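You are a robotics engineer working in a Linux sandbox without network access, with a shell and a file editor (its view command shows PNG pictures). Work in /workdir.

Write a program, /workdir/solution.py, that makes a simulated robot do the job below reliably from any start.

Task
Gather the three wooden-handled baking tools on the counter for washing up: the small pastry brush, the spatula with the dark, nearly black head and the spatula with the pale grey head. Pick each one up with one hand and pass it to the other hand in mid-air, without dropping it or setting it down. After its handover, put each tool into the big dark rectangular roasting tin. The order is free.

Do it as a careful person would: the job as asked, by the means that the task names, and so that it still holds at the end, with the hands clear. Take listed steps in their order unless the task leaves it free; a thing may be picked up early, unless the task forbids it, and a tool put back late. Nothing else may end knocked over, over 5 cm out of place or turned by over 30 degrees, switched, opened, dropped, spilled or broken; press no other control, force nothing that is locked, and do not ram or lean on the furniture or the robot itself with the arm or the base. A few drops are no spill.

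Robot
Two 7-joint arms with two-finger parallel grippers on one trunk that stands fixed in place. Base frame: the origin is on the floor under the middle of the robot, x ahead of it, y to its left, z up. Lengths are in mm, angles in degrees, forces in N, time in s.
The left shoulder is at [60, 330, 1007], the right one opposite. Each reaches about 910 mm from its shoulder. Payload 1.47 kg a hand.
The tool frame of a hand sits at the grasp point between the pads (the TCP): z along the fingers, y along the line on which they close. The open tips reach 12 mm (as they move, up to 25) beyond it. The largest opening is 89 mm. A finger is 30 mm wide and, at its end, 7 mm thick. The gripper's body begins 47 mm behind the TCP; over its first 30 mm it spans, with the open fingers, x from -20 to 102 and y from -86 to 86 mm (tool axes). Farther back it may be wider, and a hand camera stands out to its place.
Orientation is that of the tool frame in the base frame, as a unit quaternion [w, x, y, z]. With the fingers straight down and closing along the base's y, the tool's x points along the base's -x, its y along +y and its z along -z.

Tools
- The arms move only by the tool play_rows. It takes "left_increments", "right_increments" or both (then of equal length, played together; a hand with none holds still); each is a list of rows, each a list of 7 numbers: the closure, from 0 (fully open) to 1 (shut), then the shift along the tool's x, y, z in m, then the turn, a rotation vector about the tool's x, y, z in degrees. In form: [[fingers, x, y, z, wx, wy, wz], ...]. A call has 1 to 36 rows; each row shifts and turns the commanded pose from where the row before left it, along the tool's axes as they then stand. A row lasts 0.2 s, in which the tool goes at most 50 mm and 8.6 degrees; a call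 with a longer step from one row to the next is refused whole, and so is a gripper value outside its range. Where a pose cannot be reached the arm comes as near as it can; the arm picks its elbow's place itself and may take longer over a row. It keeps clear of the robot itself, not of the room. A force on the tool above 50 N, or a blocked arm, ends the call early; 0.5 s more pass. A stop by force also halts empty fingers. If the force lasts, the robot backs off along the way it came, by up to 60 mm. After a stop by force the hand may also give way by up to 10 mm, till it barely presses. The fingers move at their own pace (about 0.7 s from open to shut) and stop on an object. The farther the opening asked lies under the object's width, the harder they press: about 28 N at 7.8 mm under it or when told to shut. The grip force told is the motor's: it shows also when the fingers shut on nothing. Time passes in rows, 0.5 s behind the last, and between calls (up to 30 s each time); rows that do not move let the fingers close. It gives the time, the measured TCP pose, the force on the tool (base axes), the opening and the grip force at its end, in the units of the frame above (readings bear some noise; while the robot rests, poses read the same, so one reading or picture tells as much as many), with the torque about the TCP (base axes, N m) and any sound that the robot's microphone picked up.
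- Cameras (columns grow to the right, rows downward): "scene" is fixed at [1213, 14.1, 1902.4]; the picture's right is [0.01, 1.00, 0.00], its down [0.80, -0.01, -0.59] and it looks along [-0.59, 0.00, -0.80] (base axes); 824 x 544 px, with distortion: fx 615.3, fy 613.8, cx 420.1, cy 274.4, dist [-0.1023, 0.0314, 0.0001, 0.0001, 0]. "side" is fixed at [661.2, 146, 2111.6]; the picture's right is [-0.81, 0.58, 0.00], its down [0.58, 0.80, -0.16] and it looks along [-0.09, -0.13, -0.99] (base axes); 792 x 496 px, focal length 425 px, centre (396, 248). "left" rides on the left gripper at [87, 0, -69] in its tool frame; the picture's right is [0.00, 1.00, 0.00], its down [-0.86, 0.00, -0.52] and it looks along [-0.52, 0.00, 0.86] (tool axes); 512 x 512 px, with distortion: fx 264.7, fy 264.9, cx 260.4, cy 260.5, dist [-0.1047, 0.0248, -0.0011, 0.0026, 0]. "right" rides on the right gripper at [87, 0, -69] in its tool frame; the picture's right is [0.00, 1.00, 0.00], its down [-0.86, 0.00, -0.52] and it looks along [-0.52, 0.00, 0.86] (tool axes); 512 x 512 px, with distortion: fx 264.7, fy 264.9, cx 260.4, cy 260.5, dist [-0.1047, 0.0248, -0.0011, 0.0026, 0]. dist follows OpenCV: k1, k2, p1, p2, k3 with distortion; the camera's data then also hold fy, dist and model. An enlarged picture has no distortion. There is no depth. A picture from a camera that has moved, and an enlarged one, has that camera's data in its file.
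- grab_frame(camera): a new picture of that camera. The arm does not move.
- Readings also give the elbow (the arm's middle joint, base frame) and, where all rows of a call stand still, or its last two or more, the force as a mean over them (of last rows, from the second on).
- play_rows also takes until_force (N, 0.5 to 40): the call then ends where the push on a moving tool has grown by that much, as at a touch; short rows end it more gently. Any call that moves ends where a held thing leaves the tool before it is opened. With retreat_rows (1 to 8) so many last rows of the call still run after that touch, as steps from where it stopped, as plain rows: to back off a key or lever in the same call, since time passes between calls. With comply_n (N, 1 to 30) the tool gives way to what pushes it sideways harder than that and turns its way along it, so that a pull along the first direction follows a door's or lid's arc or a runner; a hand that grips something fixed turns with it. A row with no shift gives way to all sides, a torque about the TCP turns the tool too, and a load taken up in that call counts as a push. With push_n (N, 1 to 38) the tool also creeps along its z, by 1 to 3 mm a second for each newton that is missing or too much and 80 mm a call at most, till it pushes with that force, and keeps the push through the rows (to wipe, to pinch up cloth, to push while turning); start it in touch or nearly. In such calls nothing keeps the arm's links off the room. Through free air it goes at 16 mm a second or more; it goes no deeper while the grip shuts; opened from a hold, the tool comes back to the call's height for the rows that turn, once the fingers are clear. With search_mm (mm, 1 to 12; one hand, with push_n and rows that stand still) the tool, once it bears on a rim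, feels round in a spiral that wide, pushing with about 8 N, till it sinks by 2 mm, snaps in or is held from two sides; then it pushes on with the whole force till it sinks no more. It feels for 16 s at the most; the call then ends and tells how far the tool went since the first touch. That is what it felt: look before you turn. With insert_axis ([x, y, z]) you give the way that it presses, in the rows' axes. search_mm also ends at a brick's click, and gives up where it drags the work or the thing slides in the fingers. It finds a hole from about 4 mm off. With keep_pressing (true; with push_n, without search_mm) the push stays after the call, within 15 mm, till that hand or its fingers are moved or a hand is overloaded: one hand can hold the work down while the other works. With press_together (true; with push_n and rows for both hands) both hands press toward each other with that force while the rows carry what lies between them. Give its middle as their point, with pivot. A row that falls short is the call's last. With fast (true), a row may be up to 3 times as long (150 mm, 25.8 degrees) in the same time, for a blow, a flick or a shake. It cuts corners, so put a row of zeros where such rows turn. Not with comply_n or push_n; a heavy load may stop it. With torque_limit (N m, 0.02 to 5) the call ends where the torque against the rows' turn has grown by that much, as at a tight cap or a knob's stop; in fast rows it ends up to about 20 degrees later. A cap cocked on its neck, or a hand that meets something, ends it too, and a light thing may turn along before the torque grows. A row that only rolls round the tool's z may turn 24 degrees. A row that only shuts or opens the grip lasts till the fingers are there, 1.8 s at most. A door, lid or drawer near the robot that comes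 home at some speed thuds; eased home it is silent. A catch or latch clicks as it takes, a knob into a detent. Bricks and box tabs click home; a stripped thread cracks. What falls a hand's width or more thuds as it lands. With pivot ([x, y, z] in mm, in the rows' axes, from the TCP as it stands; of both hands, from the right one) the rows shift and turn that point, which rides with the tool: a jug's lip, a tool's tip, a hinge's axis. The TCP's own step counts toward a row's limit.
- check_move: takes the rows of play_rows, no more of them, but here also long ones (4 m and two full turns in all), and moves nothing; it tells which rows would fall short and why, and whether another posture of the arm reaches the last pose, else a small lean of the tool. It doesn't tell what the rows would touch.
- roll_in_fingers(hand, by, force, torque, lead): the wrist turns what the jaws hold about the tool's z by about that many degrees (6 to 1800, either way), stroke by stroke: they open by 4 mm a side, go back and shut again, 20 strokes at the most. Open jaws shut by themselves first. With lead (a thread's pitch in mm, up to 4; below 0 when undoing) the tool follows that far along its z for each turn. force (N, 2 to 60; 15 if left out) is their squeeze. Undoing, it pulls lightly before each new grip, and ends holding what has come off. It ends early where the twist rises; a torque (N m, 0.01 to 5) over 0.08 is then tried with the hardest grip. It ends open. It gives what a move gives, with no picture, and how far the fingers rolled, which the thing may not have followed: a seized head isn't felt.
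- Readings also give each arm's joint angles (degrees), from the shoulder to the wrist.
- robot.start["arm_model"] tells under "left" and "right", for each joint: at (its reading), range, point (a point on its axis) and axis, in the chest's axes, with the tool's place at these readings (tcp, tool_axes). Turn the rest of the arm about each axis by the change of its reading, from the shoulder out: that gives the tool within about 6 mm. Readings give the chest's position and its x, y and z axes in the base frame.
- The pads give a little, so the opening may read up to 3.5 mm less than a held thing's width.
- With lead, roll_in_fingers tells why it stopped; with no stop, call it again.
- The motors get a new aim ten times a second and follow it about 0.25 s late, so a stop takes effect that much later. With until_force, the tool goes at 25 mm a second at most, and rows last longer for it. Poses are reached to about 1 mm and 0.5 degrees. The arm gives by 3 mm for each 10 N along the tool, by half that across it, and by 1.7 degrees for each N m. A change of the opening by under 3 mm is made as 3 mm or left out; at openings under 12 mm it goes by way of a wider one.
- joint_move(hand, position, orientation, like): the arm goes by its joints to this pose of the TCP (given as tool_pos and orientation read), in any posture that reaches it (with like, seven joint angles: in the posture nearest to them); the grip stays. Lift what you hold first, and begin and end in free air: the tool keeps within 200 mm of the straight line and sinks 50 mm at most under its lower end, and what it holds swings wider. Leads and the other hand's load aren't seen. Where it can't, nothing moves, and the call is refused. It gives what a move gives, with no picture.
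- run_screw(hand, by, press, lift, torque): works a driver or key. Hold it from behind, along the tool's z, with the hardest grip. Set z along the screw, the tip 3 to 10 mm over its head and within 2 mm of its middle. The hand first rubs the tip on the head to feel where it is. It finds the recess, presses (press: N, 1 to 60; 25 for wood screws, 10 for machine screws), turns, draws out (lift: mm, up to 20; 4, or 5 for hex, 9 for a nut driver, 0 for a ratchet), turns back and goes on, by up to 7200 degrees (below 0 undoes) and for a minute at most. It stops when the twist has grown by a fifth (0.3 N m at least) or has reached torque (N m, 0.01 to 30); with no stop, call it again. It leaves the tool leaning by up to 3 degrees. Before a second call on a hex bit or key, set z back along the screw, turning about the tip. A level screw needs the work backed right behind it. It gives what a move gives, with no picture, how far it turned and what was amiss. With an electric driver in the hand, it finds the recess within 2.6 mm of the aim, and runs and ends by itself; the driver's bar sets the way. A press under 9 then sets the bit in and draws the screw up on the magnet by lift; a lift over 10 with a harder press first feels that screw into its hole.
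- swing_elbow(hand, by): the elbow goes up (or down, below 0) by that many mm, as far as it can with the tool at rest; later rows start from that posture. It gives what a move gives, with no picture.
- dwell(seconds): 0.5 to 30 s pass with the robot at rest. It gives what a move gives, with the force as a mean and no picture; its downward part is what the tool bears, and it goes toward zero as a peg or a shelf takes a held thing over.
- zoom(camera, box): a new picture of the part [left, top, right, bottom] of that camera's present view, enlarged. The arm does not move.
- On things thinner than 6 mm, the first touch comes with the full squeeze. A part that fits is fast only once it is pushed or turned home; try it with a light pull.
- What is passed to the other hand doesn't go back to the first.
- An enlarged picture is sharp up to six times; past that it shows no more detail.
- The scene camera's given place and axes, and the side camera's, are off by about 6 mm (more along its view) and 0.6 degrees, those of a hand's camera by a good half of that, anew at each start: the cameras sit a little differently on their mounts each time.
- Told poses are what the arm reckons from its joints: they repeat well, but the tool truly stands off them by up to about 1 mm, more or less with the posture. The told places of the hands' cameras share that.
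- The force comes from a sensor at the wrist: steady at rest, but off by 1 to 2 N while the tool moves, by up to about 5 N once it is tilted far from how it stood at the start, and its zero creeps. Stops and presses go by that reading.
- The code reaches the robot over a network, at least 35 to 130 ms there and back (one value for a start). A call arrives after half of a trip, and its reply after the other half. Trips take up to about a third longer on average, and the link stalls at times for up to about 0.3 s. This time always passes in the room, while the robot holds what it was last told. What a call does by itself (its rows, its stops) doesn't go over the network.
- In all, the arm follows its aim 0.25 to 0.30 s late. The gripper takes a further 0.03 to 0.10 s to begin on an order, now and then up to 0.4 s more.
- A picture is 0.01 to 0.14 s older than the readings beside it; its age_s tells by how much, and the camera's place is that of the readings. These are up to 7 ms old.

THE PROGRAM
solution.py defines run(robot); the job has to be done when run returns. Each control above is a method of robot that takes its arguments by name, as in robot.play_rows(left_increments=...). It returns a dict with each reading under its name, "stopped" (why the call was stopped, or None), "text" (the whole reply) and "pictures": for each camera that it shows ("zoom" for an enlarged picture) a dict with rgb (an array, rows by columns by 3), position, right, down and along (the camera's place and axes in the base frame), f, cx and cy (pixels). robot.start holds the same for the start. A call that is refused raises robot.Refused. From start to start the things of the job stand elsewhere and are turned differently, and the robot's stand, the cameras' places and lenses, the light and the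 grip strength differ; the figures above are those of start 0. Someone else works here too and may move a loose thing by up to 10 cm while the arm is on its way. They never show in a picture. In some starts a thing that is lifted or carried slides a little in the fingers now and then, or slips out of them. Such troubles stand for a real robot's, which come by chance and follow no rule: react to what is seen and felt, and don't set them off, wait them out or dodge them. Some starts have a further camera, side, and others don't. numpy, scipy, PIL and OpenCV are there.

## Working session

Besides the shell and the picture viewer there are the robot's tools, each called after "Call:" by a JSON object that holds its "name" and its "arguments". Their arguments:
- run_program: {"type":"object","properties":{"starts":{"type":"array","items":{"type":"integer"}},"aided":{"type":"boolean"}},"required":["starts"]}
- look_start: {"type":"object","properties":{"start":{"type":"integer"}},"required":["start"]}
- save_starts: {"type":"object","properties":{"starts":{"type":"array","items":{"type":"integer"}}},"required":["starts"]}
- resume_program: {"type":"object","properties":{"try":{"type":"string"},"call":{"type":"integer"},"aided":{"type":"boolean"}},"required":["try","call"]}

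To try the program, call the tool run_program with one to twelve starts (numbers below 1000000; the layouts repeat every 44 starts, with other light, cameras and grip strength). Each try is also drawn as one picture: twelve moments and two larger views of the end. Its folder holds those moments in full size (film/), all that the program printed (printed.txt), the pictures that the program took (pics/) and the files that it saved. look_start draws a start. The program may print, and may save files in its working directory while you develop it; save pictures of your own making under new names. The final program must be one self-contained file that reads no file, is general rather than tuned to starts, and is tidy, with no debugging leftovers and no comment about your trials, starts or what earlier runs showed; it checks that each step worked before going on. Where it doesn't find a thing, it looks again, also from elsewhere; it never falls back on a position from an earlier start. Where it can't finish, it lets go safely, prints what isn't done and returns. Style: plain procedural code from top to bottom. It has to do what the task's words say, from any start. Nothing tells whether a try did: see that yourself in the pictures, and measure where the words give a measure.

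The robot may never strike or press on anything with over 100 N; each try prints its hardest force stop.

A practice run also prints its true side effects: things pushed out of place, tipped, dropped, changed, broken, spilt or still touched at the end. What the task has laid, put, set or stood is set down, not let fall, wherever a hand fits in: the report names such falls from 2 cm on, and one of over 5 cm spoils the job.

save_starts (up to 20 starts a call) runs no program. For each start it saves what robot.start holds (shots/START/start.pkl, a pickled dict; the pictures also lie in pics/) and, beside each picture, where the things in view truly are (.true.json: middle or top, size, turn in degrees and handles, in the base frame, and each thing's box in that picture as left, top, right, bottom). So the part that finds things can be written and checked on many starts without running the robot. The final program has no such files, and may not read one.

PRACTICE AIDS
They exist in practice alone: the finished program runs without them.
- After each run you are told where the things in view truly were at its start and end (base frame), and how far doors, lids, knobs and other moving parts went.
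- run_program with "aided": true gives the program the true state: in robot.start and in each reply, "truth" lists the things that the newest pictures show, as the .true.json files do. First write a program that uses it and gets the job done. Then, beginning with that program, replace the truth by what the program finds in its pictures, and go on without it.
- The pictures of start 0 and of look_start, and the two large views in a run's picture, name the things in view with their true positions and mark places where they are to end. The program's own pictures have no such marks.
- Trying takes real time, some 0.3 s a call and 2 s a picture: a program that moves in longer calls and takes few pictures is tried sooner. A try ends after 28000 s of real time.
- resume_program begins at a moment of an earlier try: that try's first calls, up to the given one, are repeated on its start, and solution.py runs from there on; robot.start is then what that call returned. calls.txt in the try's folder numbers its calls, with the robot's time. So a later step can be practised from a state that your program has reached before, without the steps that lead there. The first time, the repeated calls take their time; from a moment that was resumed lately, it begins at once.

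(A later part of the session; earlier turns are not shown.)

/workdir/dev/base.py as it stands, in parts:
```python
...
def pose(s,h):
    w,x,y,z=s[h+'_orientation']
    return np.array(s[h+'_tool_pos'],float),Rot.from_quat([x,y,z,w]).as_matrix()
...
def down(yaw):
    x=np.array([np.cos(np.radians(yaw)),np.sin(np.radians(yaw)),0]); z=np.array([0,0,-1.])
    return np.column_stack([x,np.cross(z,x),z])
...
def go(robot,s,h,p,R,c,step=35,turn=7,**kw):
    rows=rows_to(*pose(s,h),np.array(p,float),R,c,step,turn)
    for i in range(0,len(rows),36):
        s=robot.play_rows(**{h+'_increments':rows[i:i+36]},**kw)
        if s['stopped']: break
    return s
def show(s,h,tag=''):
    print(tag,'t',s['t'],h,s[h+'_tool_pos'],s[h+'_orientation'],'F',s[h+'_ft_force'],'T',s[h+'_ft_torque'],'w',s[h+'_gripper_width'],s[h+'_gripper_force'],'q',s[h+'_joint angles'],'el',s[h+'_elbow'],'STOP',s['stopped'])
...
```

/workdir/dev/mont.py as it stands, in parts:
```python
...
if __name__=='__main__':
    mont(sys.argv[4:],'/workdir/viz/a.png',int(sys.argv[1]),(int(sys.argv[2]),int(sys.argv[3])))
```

```bash
cd /workdir && ls runs/005_start14 runs/005_start14/data && cut -c1-230 runs/005_start14/printed.txt | grep -v "in hand" | head -70
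```

```text
runs/005_start14:
calls.txt
data
film
film.png
pics
printed.txt
solution.py

runs/005_start14/data:
001_right_survey.pkl
002_left_survey.pkl
003_left_high.pkl
004_left_low.pkl
005_left_own.pkl
006_right_inhand.pkl
007_right_pretake.pkl
008_right_tin.pkl
009_right_tinlow.pkl
010_right_laid.pkl
011_left_high.pkl
012_left_low.pkl
013_scene_setback.pkl
014_right_survey.pkl
015_left_survey.pkl
016_left_high.pkl
017_left_low.pkl
018_left_own.pkl
019_right_inhand.pkl
020_right_pretake.pkl
021_right_tin.pkl
022_right_tinlow.pkl
023_right_laid.pkl
024_left_high.pkl
025_left_low.pkl
026_scene_setback.pkl
027_right_survey.pkl
028_left_survey.pkl
029_left_high.pkl
030_left_low.pkl
031_scene_setback.pkl
032_right_survey.pkl
033_left_survey.pkl
034_left_high.pkl
035_left_low.pkl
036_left_own.pkl
037_right_inhand.pkl
038_right_pretake.pkl
039_right_tin.pkl
040_right_tinlow.pkl
041_right_laid.pkl
042_scene_end.pkl
     0.9 right opening 88.8 [367.2, -133.8, 1238.0] to None F [0.0, 0.0, 0.0] w 88.8 0.1 q [55, -13, -18, 84, -4, 109, -143]  []
     4.6 right travel     [539.9, -300.4, 1264.7] to [540.0, -300.0, 1265.0] F [-0.2, 0.2, 0.4] w 88.8 0.0 q [5, -20, -1, 102, -3, 64, 5]  []
     5.5 left  opening 88.8 [321.5, 223.4, 1207.7] to None F [0.1, -0.2, 0.1] w 88.8 0.1 q [57, -33, -20, 104, -11, 108, -143]  []
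     9.6 left  travel     [540.0, 199.9, 1264.8] to [540.0, 200.0, 1265.0] F [0.3, -0.6, -0.3] w 88.8 0.1 q [20, -16, 0, 98, -13, 65, 22]  []
    11.8 right travel     [380.6, -389.4, 1255.4] to [380.0, -390.0, 1255.0] F [-0.6, 0.0, 0.5] w 88.8 0.1 q [-15, -44, 0, 116, 8, 78, -15]  []
    12.7 left  opening 88.8 [540.1, 199.9, 1265.0] to None F [0.3, -0.5, -0.3] w 88.8 0.0 q [20, -16, 0, 98, -13, 65, 22]  []
plan_pick pastry brush 2.799572203934478 ((24, np.float64(0.0), np.float64(20.0), 109, -5),)
    14.8 left  travel     [676.1, 79.2, 1146.9] to [677.0, 79.0, 1147.0] F [-0.5, -1.1, -0.1] w 88.8 0.0 q [16, 32, 3, 49, 11, 84, -38]  []
    16.7 left  travel     [718.0, 63.3, 1068.5] to [718.0, 62.0, 1067.0] F [-0.5, -0.9, -0.3] w 88.8 0.0 q [17, 40, 3, 49, 11, 76, -39]  []
    18.8 left  opening 36 [718.4, 62.5, 1066.4] to None F [-0.5, -1.1, 0.1] w 35.5 0.1 q [17, 40, 3, 49, 10, 75, -39]  []
    23.1 left  slide      [747.9, 32.0, 987.6] to [748.0, 32.0, 987.0] F [-0.5, -0.9, 0.1] w 35.5 0.3 q [19, 51, 3, 44, 10, 70, -39]  []
    25.1 left  slide      [753.7, 23.6, 957.1] to [754.0, 24.0, 958.0] F [-0.7, -1.1, 0.1] w 35.5 0.0 q [19, 54, 3, 44, 10, 66, -39]  []
    28.3 left  slide      [756.9, 18.7, 943.1] to [758.0, 17.0, 935.0] F [-0.6, -1.4, 0.9] w 36.0 0.1 q [20, 56, 3, 43, 10, 66, -39] stopped in row 13 (left hand): the force on the tool changed by as much as was asked; the command
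depth vs plan 1.7698807641563548
    29.7 left  opening 0  [757.1, 18.8, 944.1] to None F [-0.5, -1.1, 2.2] w 13.9 27.9 q [20, 55, 3, 43, 10, 65, -39]  []
held {'name': 'pastry brush', 'neck': array([-23.30335788,   0.        ,  14.00631105]), 'butt': array([111.16340214,   0.        ,  62.66417832])}
    31.2 left  slide      [747.8, 33.3, 985.5] to [748.0, 32.0, 987.0] F [-1.0, -1.5, -0.5] w 13.9 27.7 q [18, 51, 4, 45, 10, 69, -39]  []
    32.7 left  slide      [718.2, 63.0, 1066.5] to [718.0, 62.0, 1067.0] F [-0.9, -1.0, -0.6] w 13.9 27.9 q [16, 40, 4, 49, 10, 75, -39]  []
    34.6 left  travel     [559.7, 120.2, 1115.2] to [560.0, 120.0, 1115.0] F [-0.7, -1.2, -0.4] w 13.9 28.0 q [14, 0, 4, 98, 13, 67, -42]  []
    37.0 left  travel     [525.4, 99.8, 1135.9] to [526.0, 100.0, 1136.0] F [0.0, -0.6, -0.8] w 13.9 27.8 q [25, -6, 5, 101, -10, 67, 33]  []
    40.5 left  travel     [526.2, 21.5, 1115.2] to [526.0, 21.0, 1115.0] F [-2.4, -4.0, 1.7] w 13.9 27.7 q [20, -6, -3, 132, 113, 61, -42]  []
    42.1 right opening 88.8 [379.6, -389.6, 1255.4] to None F [-0.2, -0.5, 0.4] w 88.8 0.1 q [-15, -44, 0, 116, 7, 79, -15]  []
    44.3 right travel     [584.9, -66.7, 1232.1] to [585.0, -67.0, 1232.0] F [0.0, -0.1, 0.5] w 88.8 0.1 q [13, 24, 2, 49, 28, 98, 21]  []
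    neck nominal [-23.   0.  14.] seen [-24.   0.  14.]
    butt nominal [111.   0.  63.] seen [111.  -0.  63.]
gripped 23.54198314709906 spot 79.54198314709906
    46.5 right travel     [587.8, -101.3, 1115.4] to [588.0, -101.0, 1115.0] F [0.1, -0.4, 0.3] w 88.8 0.2 q [-3, 16, 0, 106, 89, 92, -32]  []
    47.7 right opening 50 [587.9, -101.2, 1115.4] to None F [0.0, -0.3, 0.4] w 49.9 0.0 q [-3, 16, 0, 106, 89, 92, -32]  []
    52.0 right slide      [587.0, -11.0, 1114.8] to [588.0, -11.0, 1115.0] F [-0.2, -0.4, 0.2] w 49.9 0.1 q [4, 17, 5, 105, 94, 81, -33]  []
    53.3 right opening 0  [586.7, -10.8, 1115.0] to None F [0.2, -0.3, 0.7] w 13.7 27.6 q [4, 17, 5, 105, 94, 81, -32]  []
    54.5 left  opening 50 [525.6, 20.9, 1115.1] to None F [-2.6, -4.0, 2.0] w 49.6 0.1 q [20, -6, -3, 132, 113, 61, -42]  []
    56.0 left  slide      [494.4, 106.0, 1115.0] to [495.0, 106.0, 1115.0] F [-2.2, -4.4, 2.2] w 49.6 0.0 q [10, -16, -7, 142, 103, 70, -39]  []
    58.7 left  travel     [379.9, 390.3, 1255.0] to [380.0, 390.0, 1255.0] F [0.2, -0.5, -0.5] w 49.6 0.1 q [-16, -44, 0, 116, 8, 79, -16]  []
plan_place -3.655381017922465 ((np.int64(-30), np.int64(50), np.float64(0.0), np.float64(0.0), 14, -36, 7),)
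    61.8 right travel     [586.8, -70.7, 1125.0] to [587.0, -71.0, 1125.0] F [0.1, -0.5, 0.1] w 13.7 28.1 q [28, 28, -4, 52, 2, 100, 25]  []
    63.2 right travel     [604.4, -300.2, 1185.4] to [605.0, -300.0, 1185.0] F [0.1, -0.2, 0.2] w 13.7 27.9 q [5, 24, -3, 49, 2, 107, -3]  []
plan_place -3.655381017922465 ((np.int64(-30), np.int64(50), np.float64(0.0), np.float64(0.0), 14, -36, 7),)
    64.5 right travel     [670.2, -338.0, 1100.4] to [670.0, -338.0, 1099.0] F [0.2, -0.6, 0.2] w 13.7 27.9 q [1, 33, -4, 49, 2, 98, -7]  []
    65.7 right slide      [675.1, -337.3, 1038.1] to [675.0, -338.0, 1039.0] F [0.1, -0.5, 0.1] w 13.7 27.8 q [0, 30, 0, 64, 0, 86, -6]  []
    69.6 right slide      [674.9, -337.7, 957.1] to [675.0, -338.0, 958.0] F [0.2, -0.3, 0.0] w 13.7 27.2 q [0, 30, 0, 78, 0, 72, -6]  []
    72.2 right slide      [675.4, -338.0, 943.6] to [675.0, -338.0, 934.0] F [1.2, 0.1, 2.1] w 13.7 28.3 q [0, 30, 0, 80, 0, 70, -6] stopped in row 11 (right hand): the force on the tool passed its limit at 50 N (the readings are 
place height vs plan -0.39999999999997726
    73.3 right opening 25 [675.2, -339.3, 943.7] to None F [0.3, -1.5, 3.1] w 25.2 0.0 q [0, 30, 0, 79, 0, 71, -6]  []
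    74.7 right slide      [675.2, -337.8, 1037.6] to [675.0, -338.0, 1039.0] F [0.1, -0.3, 0.2] w 25.2 0.0 q [0, 30, 0, 64, 0, 86, -6]  []
    76.0 right slide      [670.8, -338.0, 1098.5] to [670.0, -338.0, 1099.0] F [0.2, -0.3, 0.1] w 25.2 0.0 q [-1, 34, 0, 47, 0, 99, -6]  []
    77.4 right opening 88.8 [670.4, -337.1, 1099.7] to None F [0.2, -0.2, 0.3] w 88.8 0.0 q [0, 35, 0, 47, 0, 99, -6]  []
    79.3 right travel     [605.3, -300.1, 1184.1] to [605.0, -300.0, 1185.0] F [-0.1, -0.2, 0.3] w 88.8 0.1 q [3, 24, 0, 48, 0, 108, -2]  []
TIN MOVED [ 605.         -300.           -3.05432619] [ 684.         -304.            2.93215314]
    82.3 right travel     [380.1, -389.4, 1255.2] to [380.0, -390.0, 1255.0] F [-0.7, -0.1, 0.4] w 88.8 0.0 q [-15, -44, 0, 116, 8, 79, -16]  []
    83.6 left  opening 88.8 [380.1, 390.2, 1255.0] to None F [0.3, -0.5, -0.4] w 88.3 0.1 q [-16, -43, 0, 116, 8, 79, -16]  []
plan_pick dark spatula 0.05735525745443574 ((34, np.float64(0.0), np.float64(0.0), 284, -188),)
    86.3 left  travel     [522.5, 240.5, 1149.7] to [523.0, 240.0, 1150.0] F [-0.2, -0.1, -0.1] w 88.8 0.1 q [8, 1, 3, 86, 0, 93, -48]  []
    88.2 left  travel     [523.0, 239.6, 1070.9] to [523.0, 240.0, 1070.0] F [-0.1, 0.0, -0.2] w 88.8 0.0 q [8, -2, 3, 102, 0, 80, -48]  []
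    89.6 left  opening 36 [523.0, 239.5, 1070.7] to None F [-0.1, 0.0, -0.1] w 36.0 0.1 q [8, -2, 3, 102, 0, 80, -48]  []
    93.8 left  slide      [523.4, 239.9, 984.1] to [523.0, 240.0, 985.0] F [-0.3, 0.1, 0.1] w 36.0 0.1 q [8, 0, 3, 114, 0, 66, -48]  []
    95.8 left  slide      [522.8, 239.5, 954.2] to [523.0, 240.0, 954.0] F [-0.1, -0.1, 0.0] w 36.0 0.2 q [8, 1, 3, 118, 0, 61, -48]  []
    98.9 left  slide      [522.9, 239.8, 939.4] to [523.0, 240.0, 930.0] F [-0.3, 0.0, 0.8] w 36.0 0.4 q [8, 2, 3, 119, 0, 59, -48] stopped in row 13 (left hand): the force on the tool changed by as much as was asked; the commande
depth vs plan 0.6000000000000227
    99.9 left  opening 0  [523.2, 239.4, 940.3] to None F [0.1, -0.7, 1.9] w 13.7 27.9 q [8, 2, 3, 119, 0, 59, -48]  []
held {'name': 'dark spatula', 'neck': array([33.51999644, -0.        , 18.35846328]), 'butt': array([-126.47961087,   -0.        ,   18.08015594])}
   101.5 left  slide      [522.5, 239.9, 984.5] to [523.0, 240.0, 985.0] F [0.0, 0.0, -0.7] w 13.7 27.7 q [8, 0, 3, 114, 0, 66, -48]  []
   103.0 left  slide      [523.0, 240.6, 1068.9] to [523.0, 240.0, 1070.0] F [0.0, 0.0, -0.6] w 13.7 27.8 q [8, -2, 3, 102, 0, 80, -48]  []
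   104.4 left  travel     [560.2, 120.2, 1115.3] to [560.0, 120.0, 1115.0] F [-0.1, 0.2, -0.5] w 13.7 27.5 q [22, 15, 2, 74, 0, 91, -36]  []
SETBACK dark spatula the left arm refused a move: it found no way there; nothing moved
t: 104.4
left_tool_pos: [560.2, 120.2, 1115.3]
left_orientation: [0.0, 0.87, -0.492, -0.001]
left_ft_force: [-0.1, 0.2, -0.5]
left_ft_torque: [-0.03, -0.02, -0.02]
left_gripper_width: 13.7
```

```bash
cd /workdir && for d in runs/005_*; do echo $d; grep -B3 SETBACK $d/printed.txt | grep -v "in hand" | cut -c1-250; done
```

```text
runs/005_start14
   104.4 left  travel     [560.2, 120.2, 1115.3] to [560.0, 120.0, 1115.0] F [-0.1, 0.2, -0.5] w 13.7 27.5 q [22, 15, 2, 74, 0, 91, -36]  []
SETBACK dark spatula the left arm refused a move: it found no way there; nothing moved
--
   208.7 left  travel     [559.2, 119.9, 1114.7] to [560.0, 120.0, 1115.0] F [-0.2, 0.3, -0.5] w 13.7 27.6 q [22, 14, 1, 74, 0, 91, 72]  []
SETBACK pale spatula the left arm refused a move: it found no way there; nothing moved
--
   240.7 left  travel     [560.7, 120.0, 1114.6] to [560.0, 120.0, 1115.0] F [-0.1, -0.1, -1.1] w 13.7 28.3 q [22, 15, 0, 74, 0, 91, 68]  []
SETBACK pale spatula the left arm refused a move: it found no way there; nothing moved
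runs/005_start2
    95.2 left  travel     [560.2, 120.1, 1115.1] to [560.0, 120.0, 1115.0] F [0.6, 0.3, -0.7] w 13.7 28.2 q [23, 15, 0, 74, 0, 91, -53]  []
SETBACK dark spatula the left arm refused a move: it found no way there; nothing moved
--
   129.6 left  travel     [559.8, 120.4, 1115.3] to [560.0, 120.0, 1115.0] F [0.7, 0.3, -0.7] w 13.7 27.7 q [21, 15, 2, 74, 0, 91, -62]  []
SETBACK dark spatula the left arm refused a move: it found no way there; nothing moved
--
   162.1 left  travel     [560.6, 119.8, 1114.6] to [560.0, 120.0, 1115.0] F [0.8, -0.1, -0.9] w 13.7 27.8 q [23, 15, 0, 74, 0, 91, -39]  []
SETBACK dark spatula the left arm refused a move: it found no way there; nothing moved
--
   259.0 left  travel     [560.2, 119.4, 1115.4] to [560.0, 120.0, 1115.0] F [0.5, 0.3, -0.7] w 13.7 28.5 q [22, 15, 0, 74, 0, 91, 30]  []
SETBACK pale spatula the left arm refused a move: it found no way there; nothing moved
--
   292.1 left  travel     [560.0, 120.0, 1115.1] to [560.0, 120.0, 1115.0] F [0.3, 0.0, -0.7] w 13.7 27.7 q [20, 15, 4, 74, -1, 92, 33]  []
SETBACK pale spatula the left arm refused a move: it found no way there; nothing moved
--
   322.1 left  travel     [560.5, 119.3, 1115.3] to [560.0, 120.0, 1115.0] F [0.7, 0.0, -1.1] w 13.7 28.1 q [20, 15, 4, 74, -1, 92, 48]  []
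SETBACK pale spatula the left arm refused a move: it found no way there; nothing moved
--
   353.6 left  travel     [560.0, 119.7, 1113.8] to [560.0, 120.0, 1115.0] F [0.3, -0.1, -0.4] w 13.7 27.6 q [23, 15, 0, 74, 0, 91, 64]  []
SETBACK pale spatula the left arm refused a move: it found no way there; nothing moved
runs/005_start20
runs/005_start21
   103.9 left  travel     [624.8, 100.7, 1132.5] to [626.0, 100.0, 1133.0] F [-0.1, -0.1, 0.0] w 13.3 28.1 q [22, 45, -1, 23, 1, 112, 22]  []
SETBACK dark spatula the left arm refused a move: it found no way there; nothing moved
--
   136.9 left  travel     [560.1, 119.9, 1114.8] to [560.0, 120.0, 1115.0] F [-0.2, 0.5, -0.1] w 13.6 28.6 q [20, 15, 3, 74, -1, 92, 21]  []
SETBACK dark spatula the left arm refused a move: it found no way there; nothing moved
--
   236.5 left  travel     [559.5, 118.9, 1114.6] to [560.0, 120.0, 1115.0] F [-0.2, 0.2, -0.4] w 13.6 27.9 q [22, 15, 1, 74, 0, 91, 37]  []
SETBACK pale spatula the left arm refused a move: it found no way there; nothing moved
runs/005_start22
runs/005_start25
    33.0 left  travel     [560.3, 120.1, 1114.6] to [560.0, 120.0, 1115.0] F [0.3, 0.1, -0.4] w 14.1 19.8 q [21, 15, 3, 74, -1, 92, -85]  []
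SETBACK pastry brush the left arm refused a move: it found no way there; nothing moved
--
    71.7 left  travel     [625.8, 100.9, 1130.9] to [627.0, 100.0, 1132.0] F [0.1, 0.1, -0.3] w 14.1 19.5 q [24, 46, -7, 21, 6, 113, 21]  []
SETBACK pastry brush the left arm refused a move: it found no way there; nothing moved
--
   243.7 left  travel     [625.0, 101.0, 1130.8] to [626.0, 100.0, 1133.0] F [0.7, -0.3, -1.2] w 13.3 19.9 q [21, 46, 4, 20, -4, 113, 23]  []
SETBACK pale spatula the left arm refused a move: it found no way there; nothing moved
--
   281.0 left  travel     [624.9, 100.5, 1132.2] to [626.0, 100.0, 1133.0] F [0.0, -0.1, -0.6] w 13.7 19.7 q [21, 45, 3, 23, -2, 112, 23]  []
SETBACK pale spatula the left arm refused a move: it found no way there; nothing moved
runs/005_start28
   168.6 left  travel     [560.2, 120.0, 1114.7] to [560.0, 120.0, 1115.0] F [0.0, 0.1, -0.7] w 13.6 28.4 q [20, 15, 4, 74, -1, 91, -80]  []
SETBACK pale spatula the left arm refused a move: it found no way there; nothing moved
runs/005_start3
   104.1 left  travel     [560.3, 119.7, 1115.2] to [560.0, 120.0, 1115.0] F [0.0, -0.4, -0.5] w 13.7 27.5 q [22, 15, 1, 74, 0, 91, -73]  []
SETBACK dark spatula the left arm refused a move: it found no way there; nothing moved
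--
   140.5 left  travel     [624.5, 100.8, 1132.1] to [626.0, 100.0, 1134.0] F [-0.3, -0.2, -0.8] w 13.2 28.3 q [23, 46, -4, 22, 3, 112, 21]  []
SETBACK dark spatula the left arm refused a move: it found no way there; nothing moved
--
   175.4 left  travel     [559.9, 120.0, 1114.8] to [560.0, 120.0, 1115.0] F [-0.2, -0.1, 0.3] w 13.2 28.0 q [22, 15, 0, 74, 0, 91, 33]  []
SETBACK dark spatula the left arm refused a move: it found no way there; nothing moved
--
   211.5 left  travel     [559.6, 120.0, 1115.6] to [560.0, 120.0, 1115.0] F [0.0, -0.2, 0.0] w 13.7 28.2 q [22, 15, 1, 74, 0, 92, 43]  []
SETBACK dark spatula the left arm refused a move: it found no way there; nothing moved
--
   271.8 left  travel     [379.3, 390.2, 1255.1] to [380.0, 390.0, 1255.0] F [-0.3, -0.2, 0.5] w 50.4 0.1 q [-16, -44, 0, 116, 8, 78, -15]  []
plan_place -2.934270748328391 ((np.int64(0), np.int64(-50), np.float64(5.0), np.float64(0.0), 13, -4, 9),)
SETBACK pale spatula the right arm refused a move: it found no way there; nothing moved
--
   284.9 right travel     [379.4, -390.1, 1255.1] to [380.0, -390.0, 1255.0] F [0.1, 0.0, 0.5] w 88.8 0.1 q [-15, -44, 0, 116, 8, 78, -15]  []
   285.8 right opening 88.8 [379.5, -390.1, 1255.1] to None F [0.1, 0.0, 0.4] w 88.8 0.1 q [-15, -44, 0, 116, 7, 78, -15]  []
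plan_pick pale spatula inf ()
SETBACK pale spatula no grip
--
   293.3 right travel     [379.9, -389.9, 1255.5] to [380.0, -390.0, 1255.0] F [-0.1, -0.1, 0.5] w 88.8 0.0 q [-15, -44, 0, 116, 8, 79, -15]  []
   294.2 right opening 88.8 [379.8, -389.9, 1255.6] to None F [-0.1, -0.1, 0.4] w 88.8 0.0 q [-15, -44, 0, 116, 8, 79, -15]  []
plan_pick pale spatula inf ()
SETBACK pale spatula no grip
--
   301.6 right travel     [380.6, -389.8, 1254.9] to [380.0, -390.0, 1255.0] F [-0.1, -0.3, 0.0] w 88.8 0.1 q [-15, -43, 0, 116, 7, 79, -15]  []
   303.3 right opening 88.8 [379.7, -390.5, 1255.1] to None F [0.0, -0.4, 0.1] w 88.8 0.0 q [-15, -44, 0, 116, 7, 79, -15]  []
plan_pick pale spatula inf ()
SETBACK pale spatula no grip
runs/005_start30
runs/005_start4
    86.1 left  travel     [503.8, 370.0, 1070.3] to [504.0, 370.0, 1070.0] F [-0.3, 0.4, -0.4] w 88.8 0.0 q [-7, -6, 2, 107, 0, 80, -39]  []
    87.3 left  opening 36 [503.9, 370.0, 1070.3] to None F [-0.3, 0.3, -0.2] w 36.0 0.1 q [-7, -6, 2, 107, 0, 80, -39]  []
    91.3 left  slide      [504.4, 370.3, 985.0] to [504.0, 370.0, 985.0] F [-0.1, 0.3, 0.2] w 36.0 0.1 q [-7, -5, 1, 119, 0, 66, -39]  []
SETBACK dark spatula MOVED at low
runs/005_start5
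   107.1 left  travel     [560.3, 120.2, 1115.1] to [560.0, 120.0, 1115.0] F [0.1, 0.8, -0.2] w 13.6 21.4 q [22, 15, 2, 74, 0, 91, -70]  []
SETBACK dark spatula the left arm refused a move: it found no way there; nothing moved
--
   139.3 left  travel     [560.0, 119.7, 1115.1] to [560.0, 120.0, 1115.0] F [0.3, 0.2, -0.5] w 13.6 22.0 q [20, 15, 3, 74, -1, 92, -37]  []
SETBACK dark spatula the left arm refused a move: it found no way there; nothing moved
runs/005_start9
```

```bash
cd /workdir && grep -n "passed its limit" -B6 -A8 runs/005_start14/printed.txt | cut -c1-420; sed -n 25,50p runs/005_start14/calls.txt | cut -c1-420; tail -20 runs/005_start14/printed.txt | cut -c1-600; ls runs/005_start14/film
```

```text
56-    64.5 right travel     [670.2, -338.0, 1100.4] to [670.0, -338.0, 1099.0] F [0.2, -0.6, 0.2] w 13.7 27.9 q [1, 33, -4, 49, 2, 98, -7]  []
57-                     right in hand: centre [-34.0, -0.0, 10.0] yaw -175.0 tilt 179 z [1080.0, 1099.0]
58-    65.7 right slide      [675.1, -337.3, 1038.1] to [675.0, -338.0, 1039.0] F [0.1, -0.5, 0.1] w 13.7 27.8 q [0, 30, 0, 64, 0, 86, -6]  []
59-                     right in hand: centre [-34.0, 1.0, 10.0] yaw -175.0 tilt 179 z [1019.0, 1036.0]
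60-    69.6 right slide      [674.9, -337.7, 957.1] to [675.0, -338.0, 958.0] F [0.2, -0.3, 0.0] w 13.7 27.2 q [0, 30, 0, 78, 0, 72, -6]  []
61-                     right in hand: centre [-35.0, 0.0, 10.0] yaw -175.0 tilt 179 z [938.0, 955.0]
62:    72.2 right slide      [675.4, -338.0, 943.6] to [675.0, -338.0, 934.0] F [1.2, 0.1, 2.1] w 13.7 28.3 q [0, 30, 0, 80, 0, 70, -6] stopped in row 11 (right hand): the force on the tool passed its limit at 50 N (the readings are from after th []
63-                     right in hand: centre [-35.0, -0.0, 11.0] yaw -175.0 tilt 179 z [925.0, 942.0]
64-place height vs plan -0.39999999999997726
65-    73.3 right opening 25 [675.2, -339.3, 943.7] to None F [0.3, -1.5, 3.1] w 25.2 0.0 q [0, 30, 0, 79, 0, 71, -6]  []
66-    74.7 right slide      [675.2, -337.8, 1037.6] to [675.0, -338.0, 1039.0] F [0.1, -0.3, 0.2] w 25.2 0.0 q [0, 30, 0, 64, 0, 86, -6]  []
67-    76.0 right slide      [670.8, -338.0, 1098.5] to [670.0, -338.0, 1099.0] F [0.2, -0.3, 0.1] w 25.2 0.0 q [-1, 34, 0, 47, 0, 99, -6]  []
68-    77.4 right opening 88.8 [670.4, -337.1, 1099.7] to None F [0.2, -0.2, 0.3] w 88.8 0.0 q [0, 35, 0, 47, 0, 99, -6]  []
69-    79.3 right travel     [605.3, -300.1, 1184.1] to [605.0, -300.0, 1185.0] F [-0.1, -0.2, 0.3] w 88.8 0.1 q [3, 24, 0, 48, 0, 108, -2]  []
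70-TIN MOVED [ 605.         -300.           -3.05432619] [ 684.         -304.            2.93215314]
25 44.4 s grab_frame
26 44.5 s grab_frame
27 46.5 s joint_move
28 47.7 s play_rows
29 47.8 s grab_frame
30 52.0 s play_rows
31 53.3 s play_rows
32 54.5 s play_rows
33 56.0 s play_rows
34 58.7 s joint_move
35 61.8 s joint_move
36 63.2 s joint_move
37 63.2 s grab_frame
38 64.5 s joint_move
39 65.7 s play_rows
40 65.8 s grab_frame
41 69.6 s play_rows
42 72.2 s play_rows
43 73.3 s play_rows
44 74.7 s play_rows
45 76.0 s play_rows
46 77.4 s play_rows
47 79.3 s joint_move
48 79.3 s grab_frame
49 82.3 s joint_move
50 83.6 s play_rows
   301.9 right travel     [590.2, -71.3, 1125.5] to [590.0, -71.0, 1125.0] F [0.1, -0.8, -0.2] w 13.2 28.3 q [26, 30, 0, 50, 0, 100, 26]  []
                     right in hand: centre [-50.0, 1.0, 11.0] yaw 180.0 tilt 177 z [1105.0, 1123.0]
   303.2 right travel     [604.0, -308.4, 1185.1] to [604.0, -307.0, 1185.0] F [0.0, -0.7, -0.4] w 13.2 27.7 q [2, 23, 0, 49, 0, 107, 14]  []
                     right in hand: centre [-50.0, 1.0, 11.0] yaw 168.0 tilt 177 z [1165.0, 1182.0]
plan_place 11.70671535365625 ((np.int64(30), np.int64(-10), np.float64(0.0), np.float64(0.0), 10, -6, 7),)
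   304.7 right travel     [668.3, -310.2, 1099.7] to [668.0, -310.0, 1099.0] F [0.0, -0.5, 0.1] w 13.2 27.6 q [2, 33, 0, 50, 0, 97, 14]  []
                     right in hand: centre [-50.0, 1.0, 12.0] yaw 168.0 tilt 177 z [1080.0, 1097.0]
   306.4 right slide      [707.6, -308.4, 1038.1] to [708.0, -309.0, 1039.0] F [0.3, -0.3, -0.3] w 13.2 27.8 q [2, 42, 0, 45, 0, 93, 14]  []
                     right in hand: centre [-50.0, 1.0, 11.0] yaw 168.0 tilt 177 z [1018.0, 1036.0]
   310.4 right slide      [707.5, -308.9, 957.9] to [708.0, -309.0, 958.0] F [0.0, -1.0, -0.5] w 13.2 27.8 q [2, 38, 0, 65, 0, 77, 14]  []
                     right in hand: centre [-50.0, 1.0, 11.0] yaw 168.0 tilt 177 z [938.0, 956.0]
   313.1 right slide      [707.7, -308.9, 943.7] to [708.0, -309.0, 934.0] F [-0.5, -0.6, 0.0] w 13.2 28.1 q [2, 38, 0, 67, 0, 75, 14] stopped in row 11 (right hand): the force on the tool changed by as much as was asked; the commanded pose now  []
                     right in hand: centre [-51.0, 1.0, 11.0] yaw 168.0 tilt 177 z [924.0, 942.0]
place height vs plan -0.2999999999999545
   314.1 right opening 25 [707.7, -308.9, 943.7] to None F [-0.2, -0.6, -0.4] w 25.2 0.1 q [2, 38, 0, 67, 0, 75, 14]  []
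   315.6 right slide      [707.3, -308.8, 1038.7] to [708.0, -309.0, 1039.0] F [0.5, -0.2, -0.1] w 25.2 0.1 q [2, 42, 0, 45, 0, 93, 14]  []
   317.0 right slide      [667.4, -309.2, 1099.7] to [668.0, -310.0, 1099.0] F [-0.2, -0.5, 0.5] w 24.8 0.0 q [2, 33, 0, 50, 0, 98, 14]  []
   318.4 right opening 88.8 [667.5, -309.2, 1099.2] to None F [0.1, -0.7, 0.2] w 88.8 0.0 q [2, 33, 0, 50, 0, 98, 14]  []
   320.3 right travel     [603.9, -306.7, 1184.2] to [604.0, -307.0, 1185.0] F [0.1, -0.5, 0.2] w 88.8 0.0 q [3, 24, 0, 49, 0, 108, 14]  []
   323.3 right travel     [380.3, -390.2, 1255.4] to [380.0, -390.0, 1255.0] F [-0.1, -0.3, 0.0] w 88.8 0.0 q [-16, -44, 0, 116, 8, 79, -15]  []
00_0s.png
01_25s.png
02_48s.png
03_64s.png
04_88s.png
05_105s.png
06_133s.png
07_167s.png
08_209s.png
09_235s.png
10_284s.png
11_324s.png
```

```bash
cd /workdir && cat > dev/dm.py <<'EOF'
import sys, pickle, numpy as np, cv2
# usage: dm.py cols size files...
cols=int(sys.argv[1]); w=int(sys.argv[2]); fs=sys.argv[3:]
ims=[]
for f in fs:
    d=pickle.load(open(f,'rb')); im=d['pic']['rgb'][:,:,::-1].copy()
    s=w/max(im.shape[:2]); im=cv2.resize(im,None,fx=s,fy=s,interpolation=cv2.INTER_AREA)
    c=np.zeros((w,w,3),np.uint8); c[:im.shape[0],:im.shape[1]]=im
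    cv2.putText(c,f.split('/')[-3][-7:]+' '+f.split('/')[-1][:-4],(4,14),0,0.45,(0,0,255),1)
    ims.append(c)
while len(ims)%cols: ims.append(np.zeros((w,w,3),np.uint8))
cv2.imwrite('viz/a.png',np.vstack([np.hstack(ims[i:i+cols]) for i in range(0,len(ims),cols)]))
EOF
python3 dev/dm.py 3 500 runs/005_start14/data/00[1-2]* runs/005_start14/data/00[89]* runs/005_start14/data/010* runs/005_start14/data/013*
```

```text
(no output)
```

View /workdir/viz/a.png

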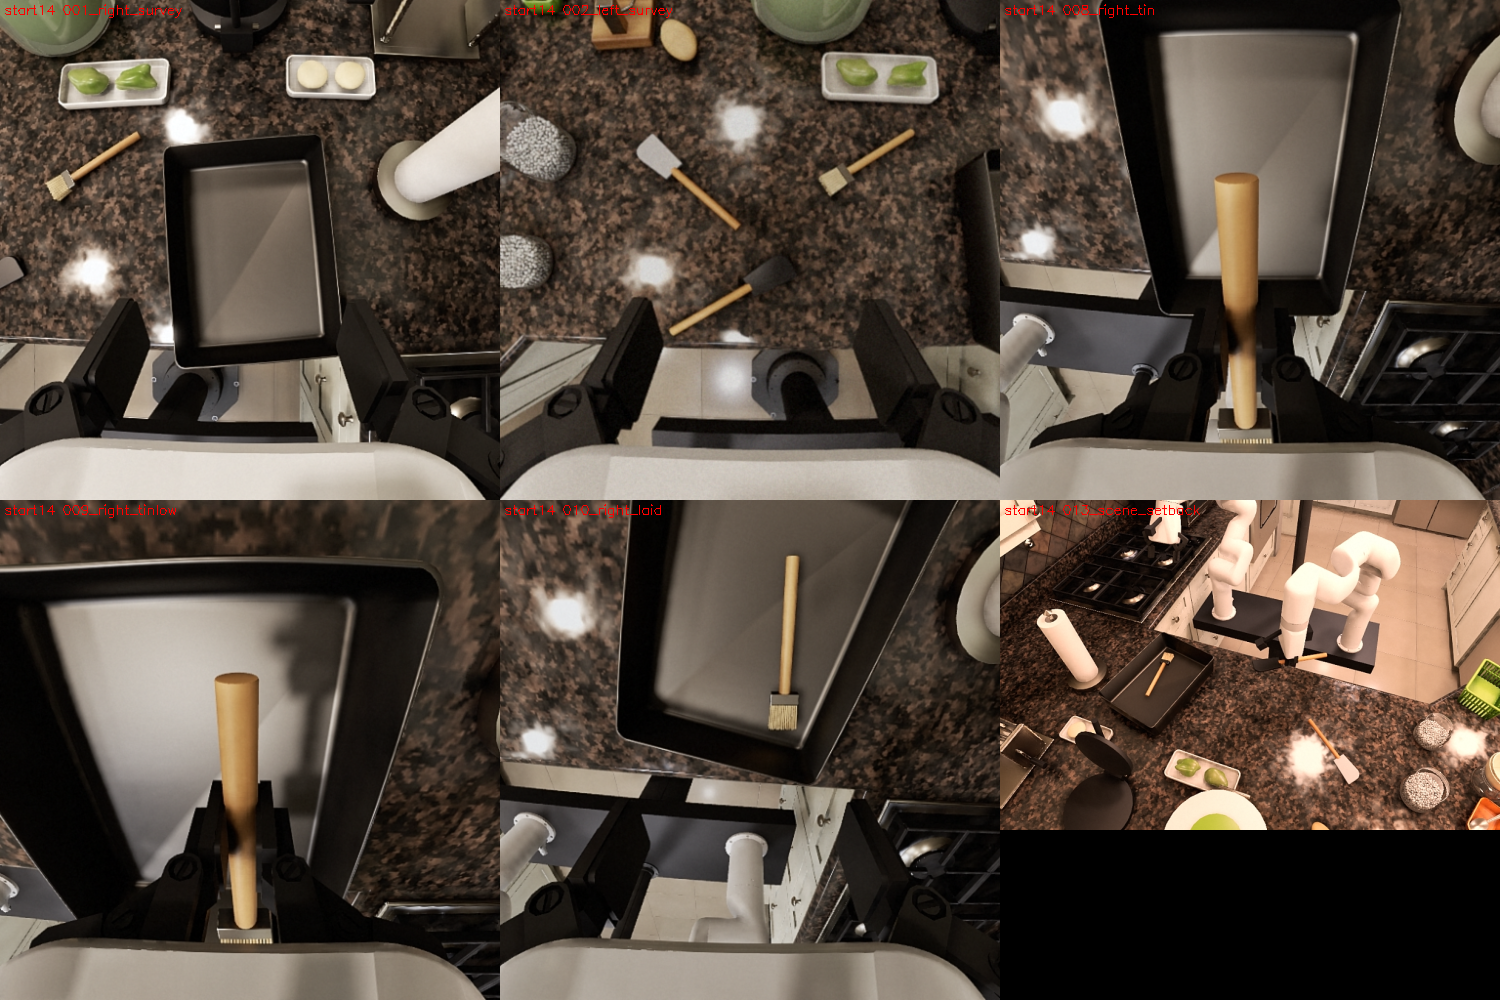

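```bash
cd /workdir && cp solution.py dev/aided_v1.py && cat dev/base.py > solution.py && cat >> solution.py <<'EOF'
def tin(s):
    for t in s.get('truth',[]):
        if t['name']=='turkey roaster': print('   tin',t['centre'],t['yaw'],t['tilt'],t['foot_top_z'])
def run(robot):
    s=robot.start; show(s,'right'); tin(s)
    p,R=pose(s,'right')
    tgt=np.array([675.0,-338.0,934.0])
    n=12
    rows=[[1.0,*map(float,R.T@(tgt-p)/n/1000),0,0,0]]*n
    s=robot.play_rows(right_increments=rows,until_force=4); show(s,'right'); tin(s); print(s['text'][:900])
    s=robot.dwell(seconds=1); tin(s)
    s=robot.play_rows(right_increments=[[1-25/88.8,0,0,0,0,0,0]]); show(s,'right'); tin(s)
    s=go(robot,s,'right',[675,-338,1039],R,1-25/88.8); show(s,'right'); tin(s)
EOF
```

```text
(no output)
```

Call:
{"name": "resume_program", "arguments": {"try": "005_start14", "call": 41, "aided": true}}

```text
start 14: the program ran to its end; ended at 76 s after 4 calls; force stops 1, the hardest at 50 N; side effects: k roaster was pushed out of place; picture: runs/006_start14/film.png
truly, at the start (base frame, mm): pastry brush middle [771.0, -3.0, 923.0], turned 123.0 degrees; turkey roaster middle [605.0, -300.0, 955.0], turned -175.0 degrees; spatula middle [520.0, 245.0, 922.0], turned -59.0 degrees; spatula middle [722.0, 323.0, 922.0], turned 49.0 degrees
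truly, at the end (base frame, mm): pastry brush middle [641.0, -342.0, 927.0], turned -175.0 degrees; turkey roaster middle [684.0, -304.0, 955.0], turned 168.0 degrees; spatula middle [520.0, 245.0, 922.0], turned -59.0 degrees; spatula middle [722.0, 323.0, 922.0], turned 49.0 degrees; paper towel roll middle [735.0, -598.0, 1077.0], turned 180.0 degrees; paper towel stand middle [735.0, -598.0, 1072.0], turned 180.0 degrees; dough ball middle [942.0, -414.0, 929.0], turned -90.0 degrees; dough dish middle [942.0, -450.0, 923.0], turned -90.0 degrees; food box cabinet drawer middle [683.0, -191.0, 761.0], slid to 0.0 (shut 0.0, open 450.0); dough ball middle [942.0, -486.0, 929.0], turned -90.0 degrees; tortilla press lid middle [1011.0, -270.0, 1061.0], turned to 100.0 degrees (shut 0.0, open 100.0); lettuce heart middle [932.0, -79.0, 938.0], turned -90.0 degrees; salad dish middle [932.0, -30.0, 925.0], turned -90.0 degrees; sugar jar middle [579.0, 630.0, 962.0], turned 180.0 degrees
truly, parts that move: salad spinner crank turns from 0 (shut) to 360 (open) degrees: -0 at the start, -0 to -0 on the way, -0 at the end; salad spinner lid turns from 0 (shut) to 100 (open) degrees: -0 at the start, -0 to -0 on the way, -0 at the end; food box cabinet drawer slides from 0 (shut) to 450 (open) mm: 0 at the start, 0 to 0 on the way, 0 at the end; cutlery cabinet top drawer slides from 0 (shut) to 450 (open) mm: 0 at the start, 0 to 0 on the way, 0 at the end; spinner basket turns from 0 (shut) to 360 (open) degrees: -0 at the start, -0 to -0 on the way, -0 at the end; tortilla press lid turns from 0 (shut) to 100 (open) degrees: 100 at the start, 100 to 100 on the way, 100 at the end
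 t 69.6 right [674.6, -337.8, 957.1] [0.001, 0.999, 0.044, -0.002] F [0.2, -0.3, 0.0] T [0.03, 0.01, 0.01] w 13.7 27.3 q [-0.4, 29.5, -0.4, 78.5, 0.1, 72.2, -5.8] el [250.0, -331.9, 1235.9] STOP None
   tin [605.0, -300.0, 955.0] -175.0 0 [915.0, 995.0]
 t 72.2 right [675.4, -338.1, 943.7] [0.0, 0.999, 0.044, -0.001] F [1.2, 0.1, 2.1] T [0.06, -0.01, 0.0] w 13.7 27.9 q [-0.4, 29.9, -0.4, 80.0, 0.2, 70.2, -5.9] el [252.0, -332.0, 1235.0] STOP stopped in row 11 (right hand): the force on the tool passed its limit at 50 N (the readings are from after the stop); the commanded pose is now the measured one
   tin [684.0, -304.0, 955.0] 168.0 0 [915.0, 995.0]
t: 72.2
left_tool_pos: [380.0, 390.2, 1255.1]
left_orientation: [0.001, 0.967, 0.0, 0.256]
left_ft_force: [0.1, -0.6, -0.5]
left_ft_torque: [0.1, -0.03, 0.04]
left_gripper_width: 49.6
left_gripper_force: 0.0
left_joint angles: [-15.5, -43.4, -0.4, 115.9, 7.7, 78.9, -15.5]
left_elbow: [-98.1, 287.0, 1256.0]
right_tool_pos: [675.4, -338.1, 943.7]
right_orientation: [0.0, 0.999, 0.044, -0.001]
right_ft_force: [1.2, 0.1, 2.1]
right_ft_torque: [0.06, -0.01, 0.0]
right_gripper_width: 13.7
right_gripper_force: 27.9
right_joint angles: [-0.4, 29.9, -0.4, 80.0, 0.2, 70.2, -5.9]
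right_elbow: [252.0, -332.0, 1235.0]
right joints allow a turn about the tool's z of: [190.0, -180.0]
chest position: [-0.0, 0.2, 1007.0]
chest axes: [[1.0, 0.0, 0.0], [0.0, 1.0, 0.0], [0.0, 0.0, 1.0]]
stops so far: 1, the hardest at 50 N
stopped in row 11 (right hand): the force on the tool passed its limit at 50 N (the r
   tin [684.0, -304.0, 955.0] 168.0 0 [915.0, 995.0]
 t 74.9 right [675.1, -338.6, 943.7] [0.0, 0.999, 0.044, -0.001] F [-0.3, -1.7, 2.9] T [0.04, -0.02, 0.0] w 25.2 0.1 q [-0.5, 29.9, -0.4, 80.1, 0.2, 70.1, -5.9] el [251.1, -332.1, 1235.0] STOP None
   tin [684.0, -304.0, 955.0] 168.0 0 [915.0, 995.0]
 t 76.3 right [675.4, -338.1, 1039.5] [-0.001, 0.999, 0.045, -0.004] F [0.3, 0.0, 0.2] T [0.01, 0.05, 0.0] w 25.2 0.0 q [-0.5, 30.6, -0.4, 63.2, 0.2, 86.6, -5.9] el [254.0, -331.8, 1232.1] STOP None
   tin [684.0, -304.0, 955.0] 168.0 0 [915.0, 995.0]
```

```bash
cd /workdir && cat dev/base.py > solution.py && cat >> solution.py <<'EOF'
def tin(s):
    out=''
    for t in s.get('truth',[]):
        if t['name'] in('turkey roaster','pastry brush'): out+=f" {t['name'][:6]} {t['centre']} {t['yaw']} {t['tilt']} {t['foot_top_z']}"
    print(s['t'],s['right_tool_pos'],s['right_ft_force'],(s['stopped'] or '')[30:90],s.get('heard'),out)
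def run(robot):
    s=robot.start; tin(s)
    s=robot.dwell(seconds=3); tin(s)
    for i in range(12):
        s=robot.play_rows(right_increments=[[1.0,0,0,0.00075,0,0,0]]*2,until_force=4); tin(s)
        if s['stopped']: break
EOF
```

```text
(no output)
```

Call:
{"name": "resume_program", "arguments": {"try": "005_start14", "call": 41, "aided": true}}

```text
start 14: the program ran to its end; ended at 85 s after 12 calls; force stops 0; side effects: k roaster was pushed out of place; pastry brush is still touched; k roaster is still touched; picture: runs/007_start14/film.png
truly, at the start (base frame, mm): pastry brush middle [771.0, -3.0, 923.0], turned 123.0 degrees; turkey roaster middle [605.0, -300.0, 955.0], turned -175.0 degrees; spatula middle [520.0, 245.0, 922.0], turned -59.0 degrees; spatula middle [722.0, 323.0, 922.0], turned 49.0 degrees
truly, at the end (base frame, mm): pastry brush middle [641.0, -341.0, 933.0], turned -175.0 degrees; turkey roaster middle [686.0, -303.0, 955.0], turned 168.0 degrees; spatula middle [520.0, 245.0, 922.0], turned -59.0 degrees; spatula middle [722.0, 323.0, 922.0], turned 49.0 degrees; paper towel stand middle [735.0, -598.0, 1072.0], turned 180.0 degrees; dough ball middle [942.0, -414.0, 929.0], turned -90.0 degrees; dough dish middle [942.0, -450.0, 923.0], turned -90.0 degrees; paper towel roll middle [735.0, -598.0, 1077.0], turned 180.0 degrees; dough ball middle [942.0, -486.0, 929.0], turned -90.0 degrees; tortilla press lid middle [1011.0, -270.0, 1061.0], turned to 100.0 degrees (shut 0.0, open 100.0); lettuce heart middle [932.0, -79.0, 938.0], turned -90.0 degrees; salad dish middle [932.0, -30.0, 925.0], turned -90.0 degrees; sugar jar middle [579.0, 630.0, 962.0], turned 180.0 degrees; lettuce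 heart middle [932.0, 18.0, 938.0], turned -90.0 degrees; tortilla press middle [1114.0, -270.0, 937.0], turned 90.0 degrees
truly, parts that move: tortilla press lid turns from 0 (shut) to 100 (open) degrees: 100 at the start, 100 to 100 on the way, 100 at the end
69.6 [674.6, -337.8, 957.1] [0.2, -0.3, 0.0]  None  pastry [640.0, -341.0, 947.0] -175.0 179 [938.0, 955.0] turkey [605.0, -300.0, 955.0] -175.0 0 [915.0, 995.0]
73.2 [674.6, -337.8, 957.5] [0.1, -0.5, -0.1]  None  pastry [641.0, -341.0, 947.0] -175.0 179 [939.0, 956.0] turkey [605.0, -300.0, 955.0] -175.0 0 [915.0, 995.0]
74.3 [674.7, -337.8, 956.4] [0.1, -0.3, -0.1]  None  pastry [641.0, -341.0, 946.0] -175.0 179 [938.0, 954.0] turkey [605.0, -300.0, 955.0] -175.0 0 [915.0, 995.0]
75.4 [675.0, -337.9, 954.4] [0.1, 0.2, 0.2]  None  pastry [641.0, -341.0, 944.0] -175.0 179 [936.0, 953.0] turkey [605.0, -300.0, 955.0] -175.0 0 [915.0, 995.0]
76.4 [675.0, -337.9, 952.5] [0.3, -0.4, 0.2]  None  pastry [641.0, -341.0, 942.0] -175.0 179 [934.0, 951.0] turkey [605.0, -300.0, 955.0] -175.0 0 [915.0, 995.0]
77.5 [675.0, -337.9, 951.2] [0.1, -0.3, 0.0]  None  pastry [641.0, -341.0, 941.0] -175.0 179 [932.0, 949.0] turkey [605.0, -300.0, 955.0] -175.0 0 [915.0, 995.0]
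78.5 [675.1, -337.8, 949.3] [0.5, -0.2, 0.1]  None  pastry [641.0, -341.0, 939.0] -175.0 179 [931.0, 948.0] turkey [605.0, -300.0, 955.0] -175.0 0 [915.0, 995.0]
79.5 [674.9, -337.8, 947.9] [0.3, -0.3, 0.2]  None  pastry [641.0, -341.0, 938.0] -175.0 179 [929.0, 946.0] turkey [605.0, -300.0, 955.0] -175.0 0 [915.0, 995.0]
80.6 [675.0, -338.1, 946.1] [0.0, -0.3, 0.3]  None  pastry [641.0, -341.0, 936.0] -175.0 179 [927.0, 944.0] turkey [605.0, -300.0, 955.0] -175.0 0 [915.0, 995.0]
81.6 [675.2, -337.8, 945.0] [0.0, -0.1, 0.1]  None  pastry [641.0, -341.0, 935.0] -175.0 179 [926.0, 943.0] turkey [605.0, -300.0, 955.0] -175.0 0 [915.0, 995.0]
82.7 [679.2, -339.0, 954.8] [2.8, -1.0, 7.8]  None  pastry [645.0, -342.0, 944.0] -175.0 179 [934.0, 954.0] turkey [655.0, -305.0, 956.0] 173.0 0 [916.0, 997.0]
83.7 [675.2, -337.6, 943.8] [0.9, 1.2, 3.4]  None  pastry [641.0, -341.0, 933.0] -175.0 179 [925.0, 942.0] turkey [686.0, -303.0, 955.0] 168.0 0 [915.0, 995.0]
85.0 [675.2, -337.6, 943.8] [0.6, 0.0, 0.7]  the force on the tool changed by as much as was asked; the  None  pastry [641.0, -341.0, 933.0] -175.0 179 [925.0, 942.0] turkey [686.0, -303.0, 955.0] 168.0 0 [915.0, 995.0]
```

```bash
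cd /workdir && cat dev/base.py > solution.py && cat >> solution.py <<'EOF'
def tin(s):
    for t in s.get('truth',[]):
        if t['name']=='turkey roaster': return np.array(t['centre']),t['yaw']
def run(robot):
    rng=np.random.default_rng(0)
    s=robot.start
    p,R=pose(s,'right')
    res=[]
    for i in range(24):
        c,yaw=tin(s); R=down(yaw+180)
        q=c+R@[rng.uniform(-10,60),rng.uniform(-35,35),0]
        s=go(robot,s,'right',[q[0],q[1],957],R,1.0)
        s=go(robot,s,'right',[q[0],q[1],934],R,1.0,step=2,until_force=4)
        c2,_=tin(s)
        res.append(('K' if '50 N' in (s['stopped'] or '') else '')+str(int(np.linalg.norm(c2-c))))
        s=go(robot,s,'right',[q[0],q[1],957],R,1.0)
    print('tin',res)
    s=robot.play_rows(right_increments=[[0.7,0,0,0,0,0,0]])
    p,R=pose(s,'right')
    s=go(robot,s,'right',[p[0],p[1],1060],R,0.6)
    s=go(robot,s,'right',[600,40,1060],R,0.6)
    res=[]
    for i in range(70):
        R=down(rng.uniform(-40,60)); q=[rng.uniform(560,640),rng.uniform(20,100)]
        s=go(robot,s,'right',[q[0],q[1],952],R,0.6)
        s=go(robot,s,'right',[q[0],q[1],930],R,0.6,step=1.6,until_force=3)
        res.append(('K' if '50 N' in (s['stopped'] or '') else '')+str(round(s['right_tool_pos'][2]-939,1)))
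        s=go(robot,s,'right',[q[0],q[1],952],R,0.6)
    print('counter',res)
EOF
```

```text
(no output)
```

Call:
{"name": "resume_program", "arguments": {"try": "005_start14", "call": 41, "aided": true}}

```text
start 14: the program ran to its end; ended at 585 s after 286 calls; force stops 1, the hardest at 50 N; side effects: k roaster was pushed out of place; picture: runs/008_start14/film.png
truly, at the start (base frame, mm): pastry brush middle [771.0, -3.0, 923.0], turned 123.0 degrees; turkey roaster middle [605.0, -300.0, 955.0], turned -175.0 degrees; spatula middle [520.0, 245.0, 922.0], turned -59.0 degrees; spatula middle [722.0, 323.0, 922.0], turned 49.0 degrees
truly, at the end (base frame, mm): pastry brush middle [661.0, -308.0, 927.0], turned 167.0 degrees; turkey roaster middle [689.0, -306.0, 955.0], turned 166.0 degrees; spatula middle [520.0, 245.0, 922.0], turned -59.0 degrees; spatula middle [722.0, 323.0, 922.0], turned 49.0 degrees; lettuce heart middle [932.0, 18.0, 938.0], turned -90.0 degrees; salad dish middle [932.0, -30.0, 925.0], turned -90.0 degrees; lettuce heart middle [932.0, -79.0, 938.0], turned -90.0 degrees; sugar jar middle [579.0, 630.0, 962.0], turned 180.0 degrees
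truly, parts that move: tortilla press lid turns from 0 (shut) to 100 (open) degrees: 100 at the start, 100 to 100 on the way, 100 at the end; back pasta roller turns from 0 (shut) to 360 (open) degrees: -0 at the start, -0 to -0 on the way, -0 at the end
tin ['0', '0', 'K85', '0', '0', '0', '0', '0', '0', '0', '0', '0', '0', '0', '0', '0', '0', '0', '0', '0', '0', '0', '0', '0']
counter ['0.2', '0.3', '0.2', '0.2', '0.2', '0.1', '0.3', '0.4', '0.3', '0.2', '0.4', '0.2', '0.2', '0.4', '0.3', '9.4', '2.6', '0.4', '0.1', '0.4', '0.2', '0.3', '0.2', '0.3', '0.4', '0.1', '0.5', '0.1', '0.2', '0.3', '0.2', '0.2', '0.3', '0.3', '0.3', '0.3', '0.4', '0.4', '0.3', '0.2', '0.2', '0.2', '0.1', '0.4', '0.3', '0.2', '0.2', '0.0', '0.3', '0.5', '0.3', '0.0', '0.2', '0.3', '0.3', '0.3', '0.0', '0.1', '0.2', '0.5', '0.3', '0.4', '0.2', '0.2', '0.5', '0.3', '0.4', '0.5', '0.3', '0.3']
```

```bash
cd /workdir && python3 dev/dm.py 4 450 $(for s in 2 3 4 5 9 20; do ls runs/005_start$s/data/00[12]*; done)
```

```text
(no output)
```

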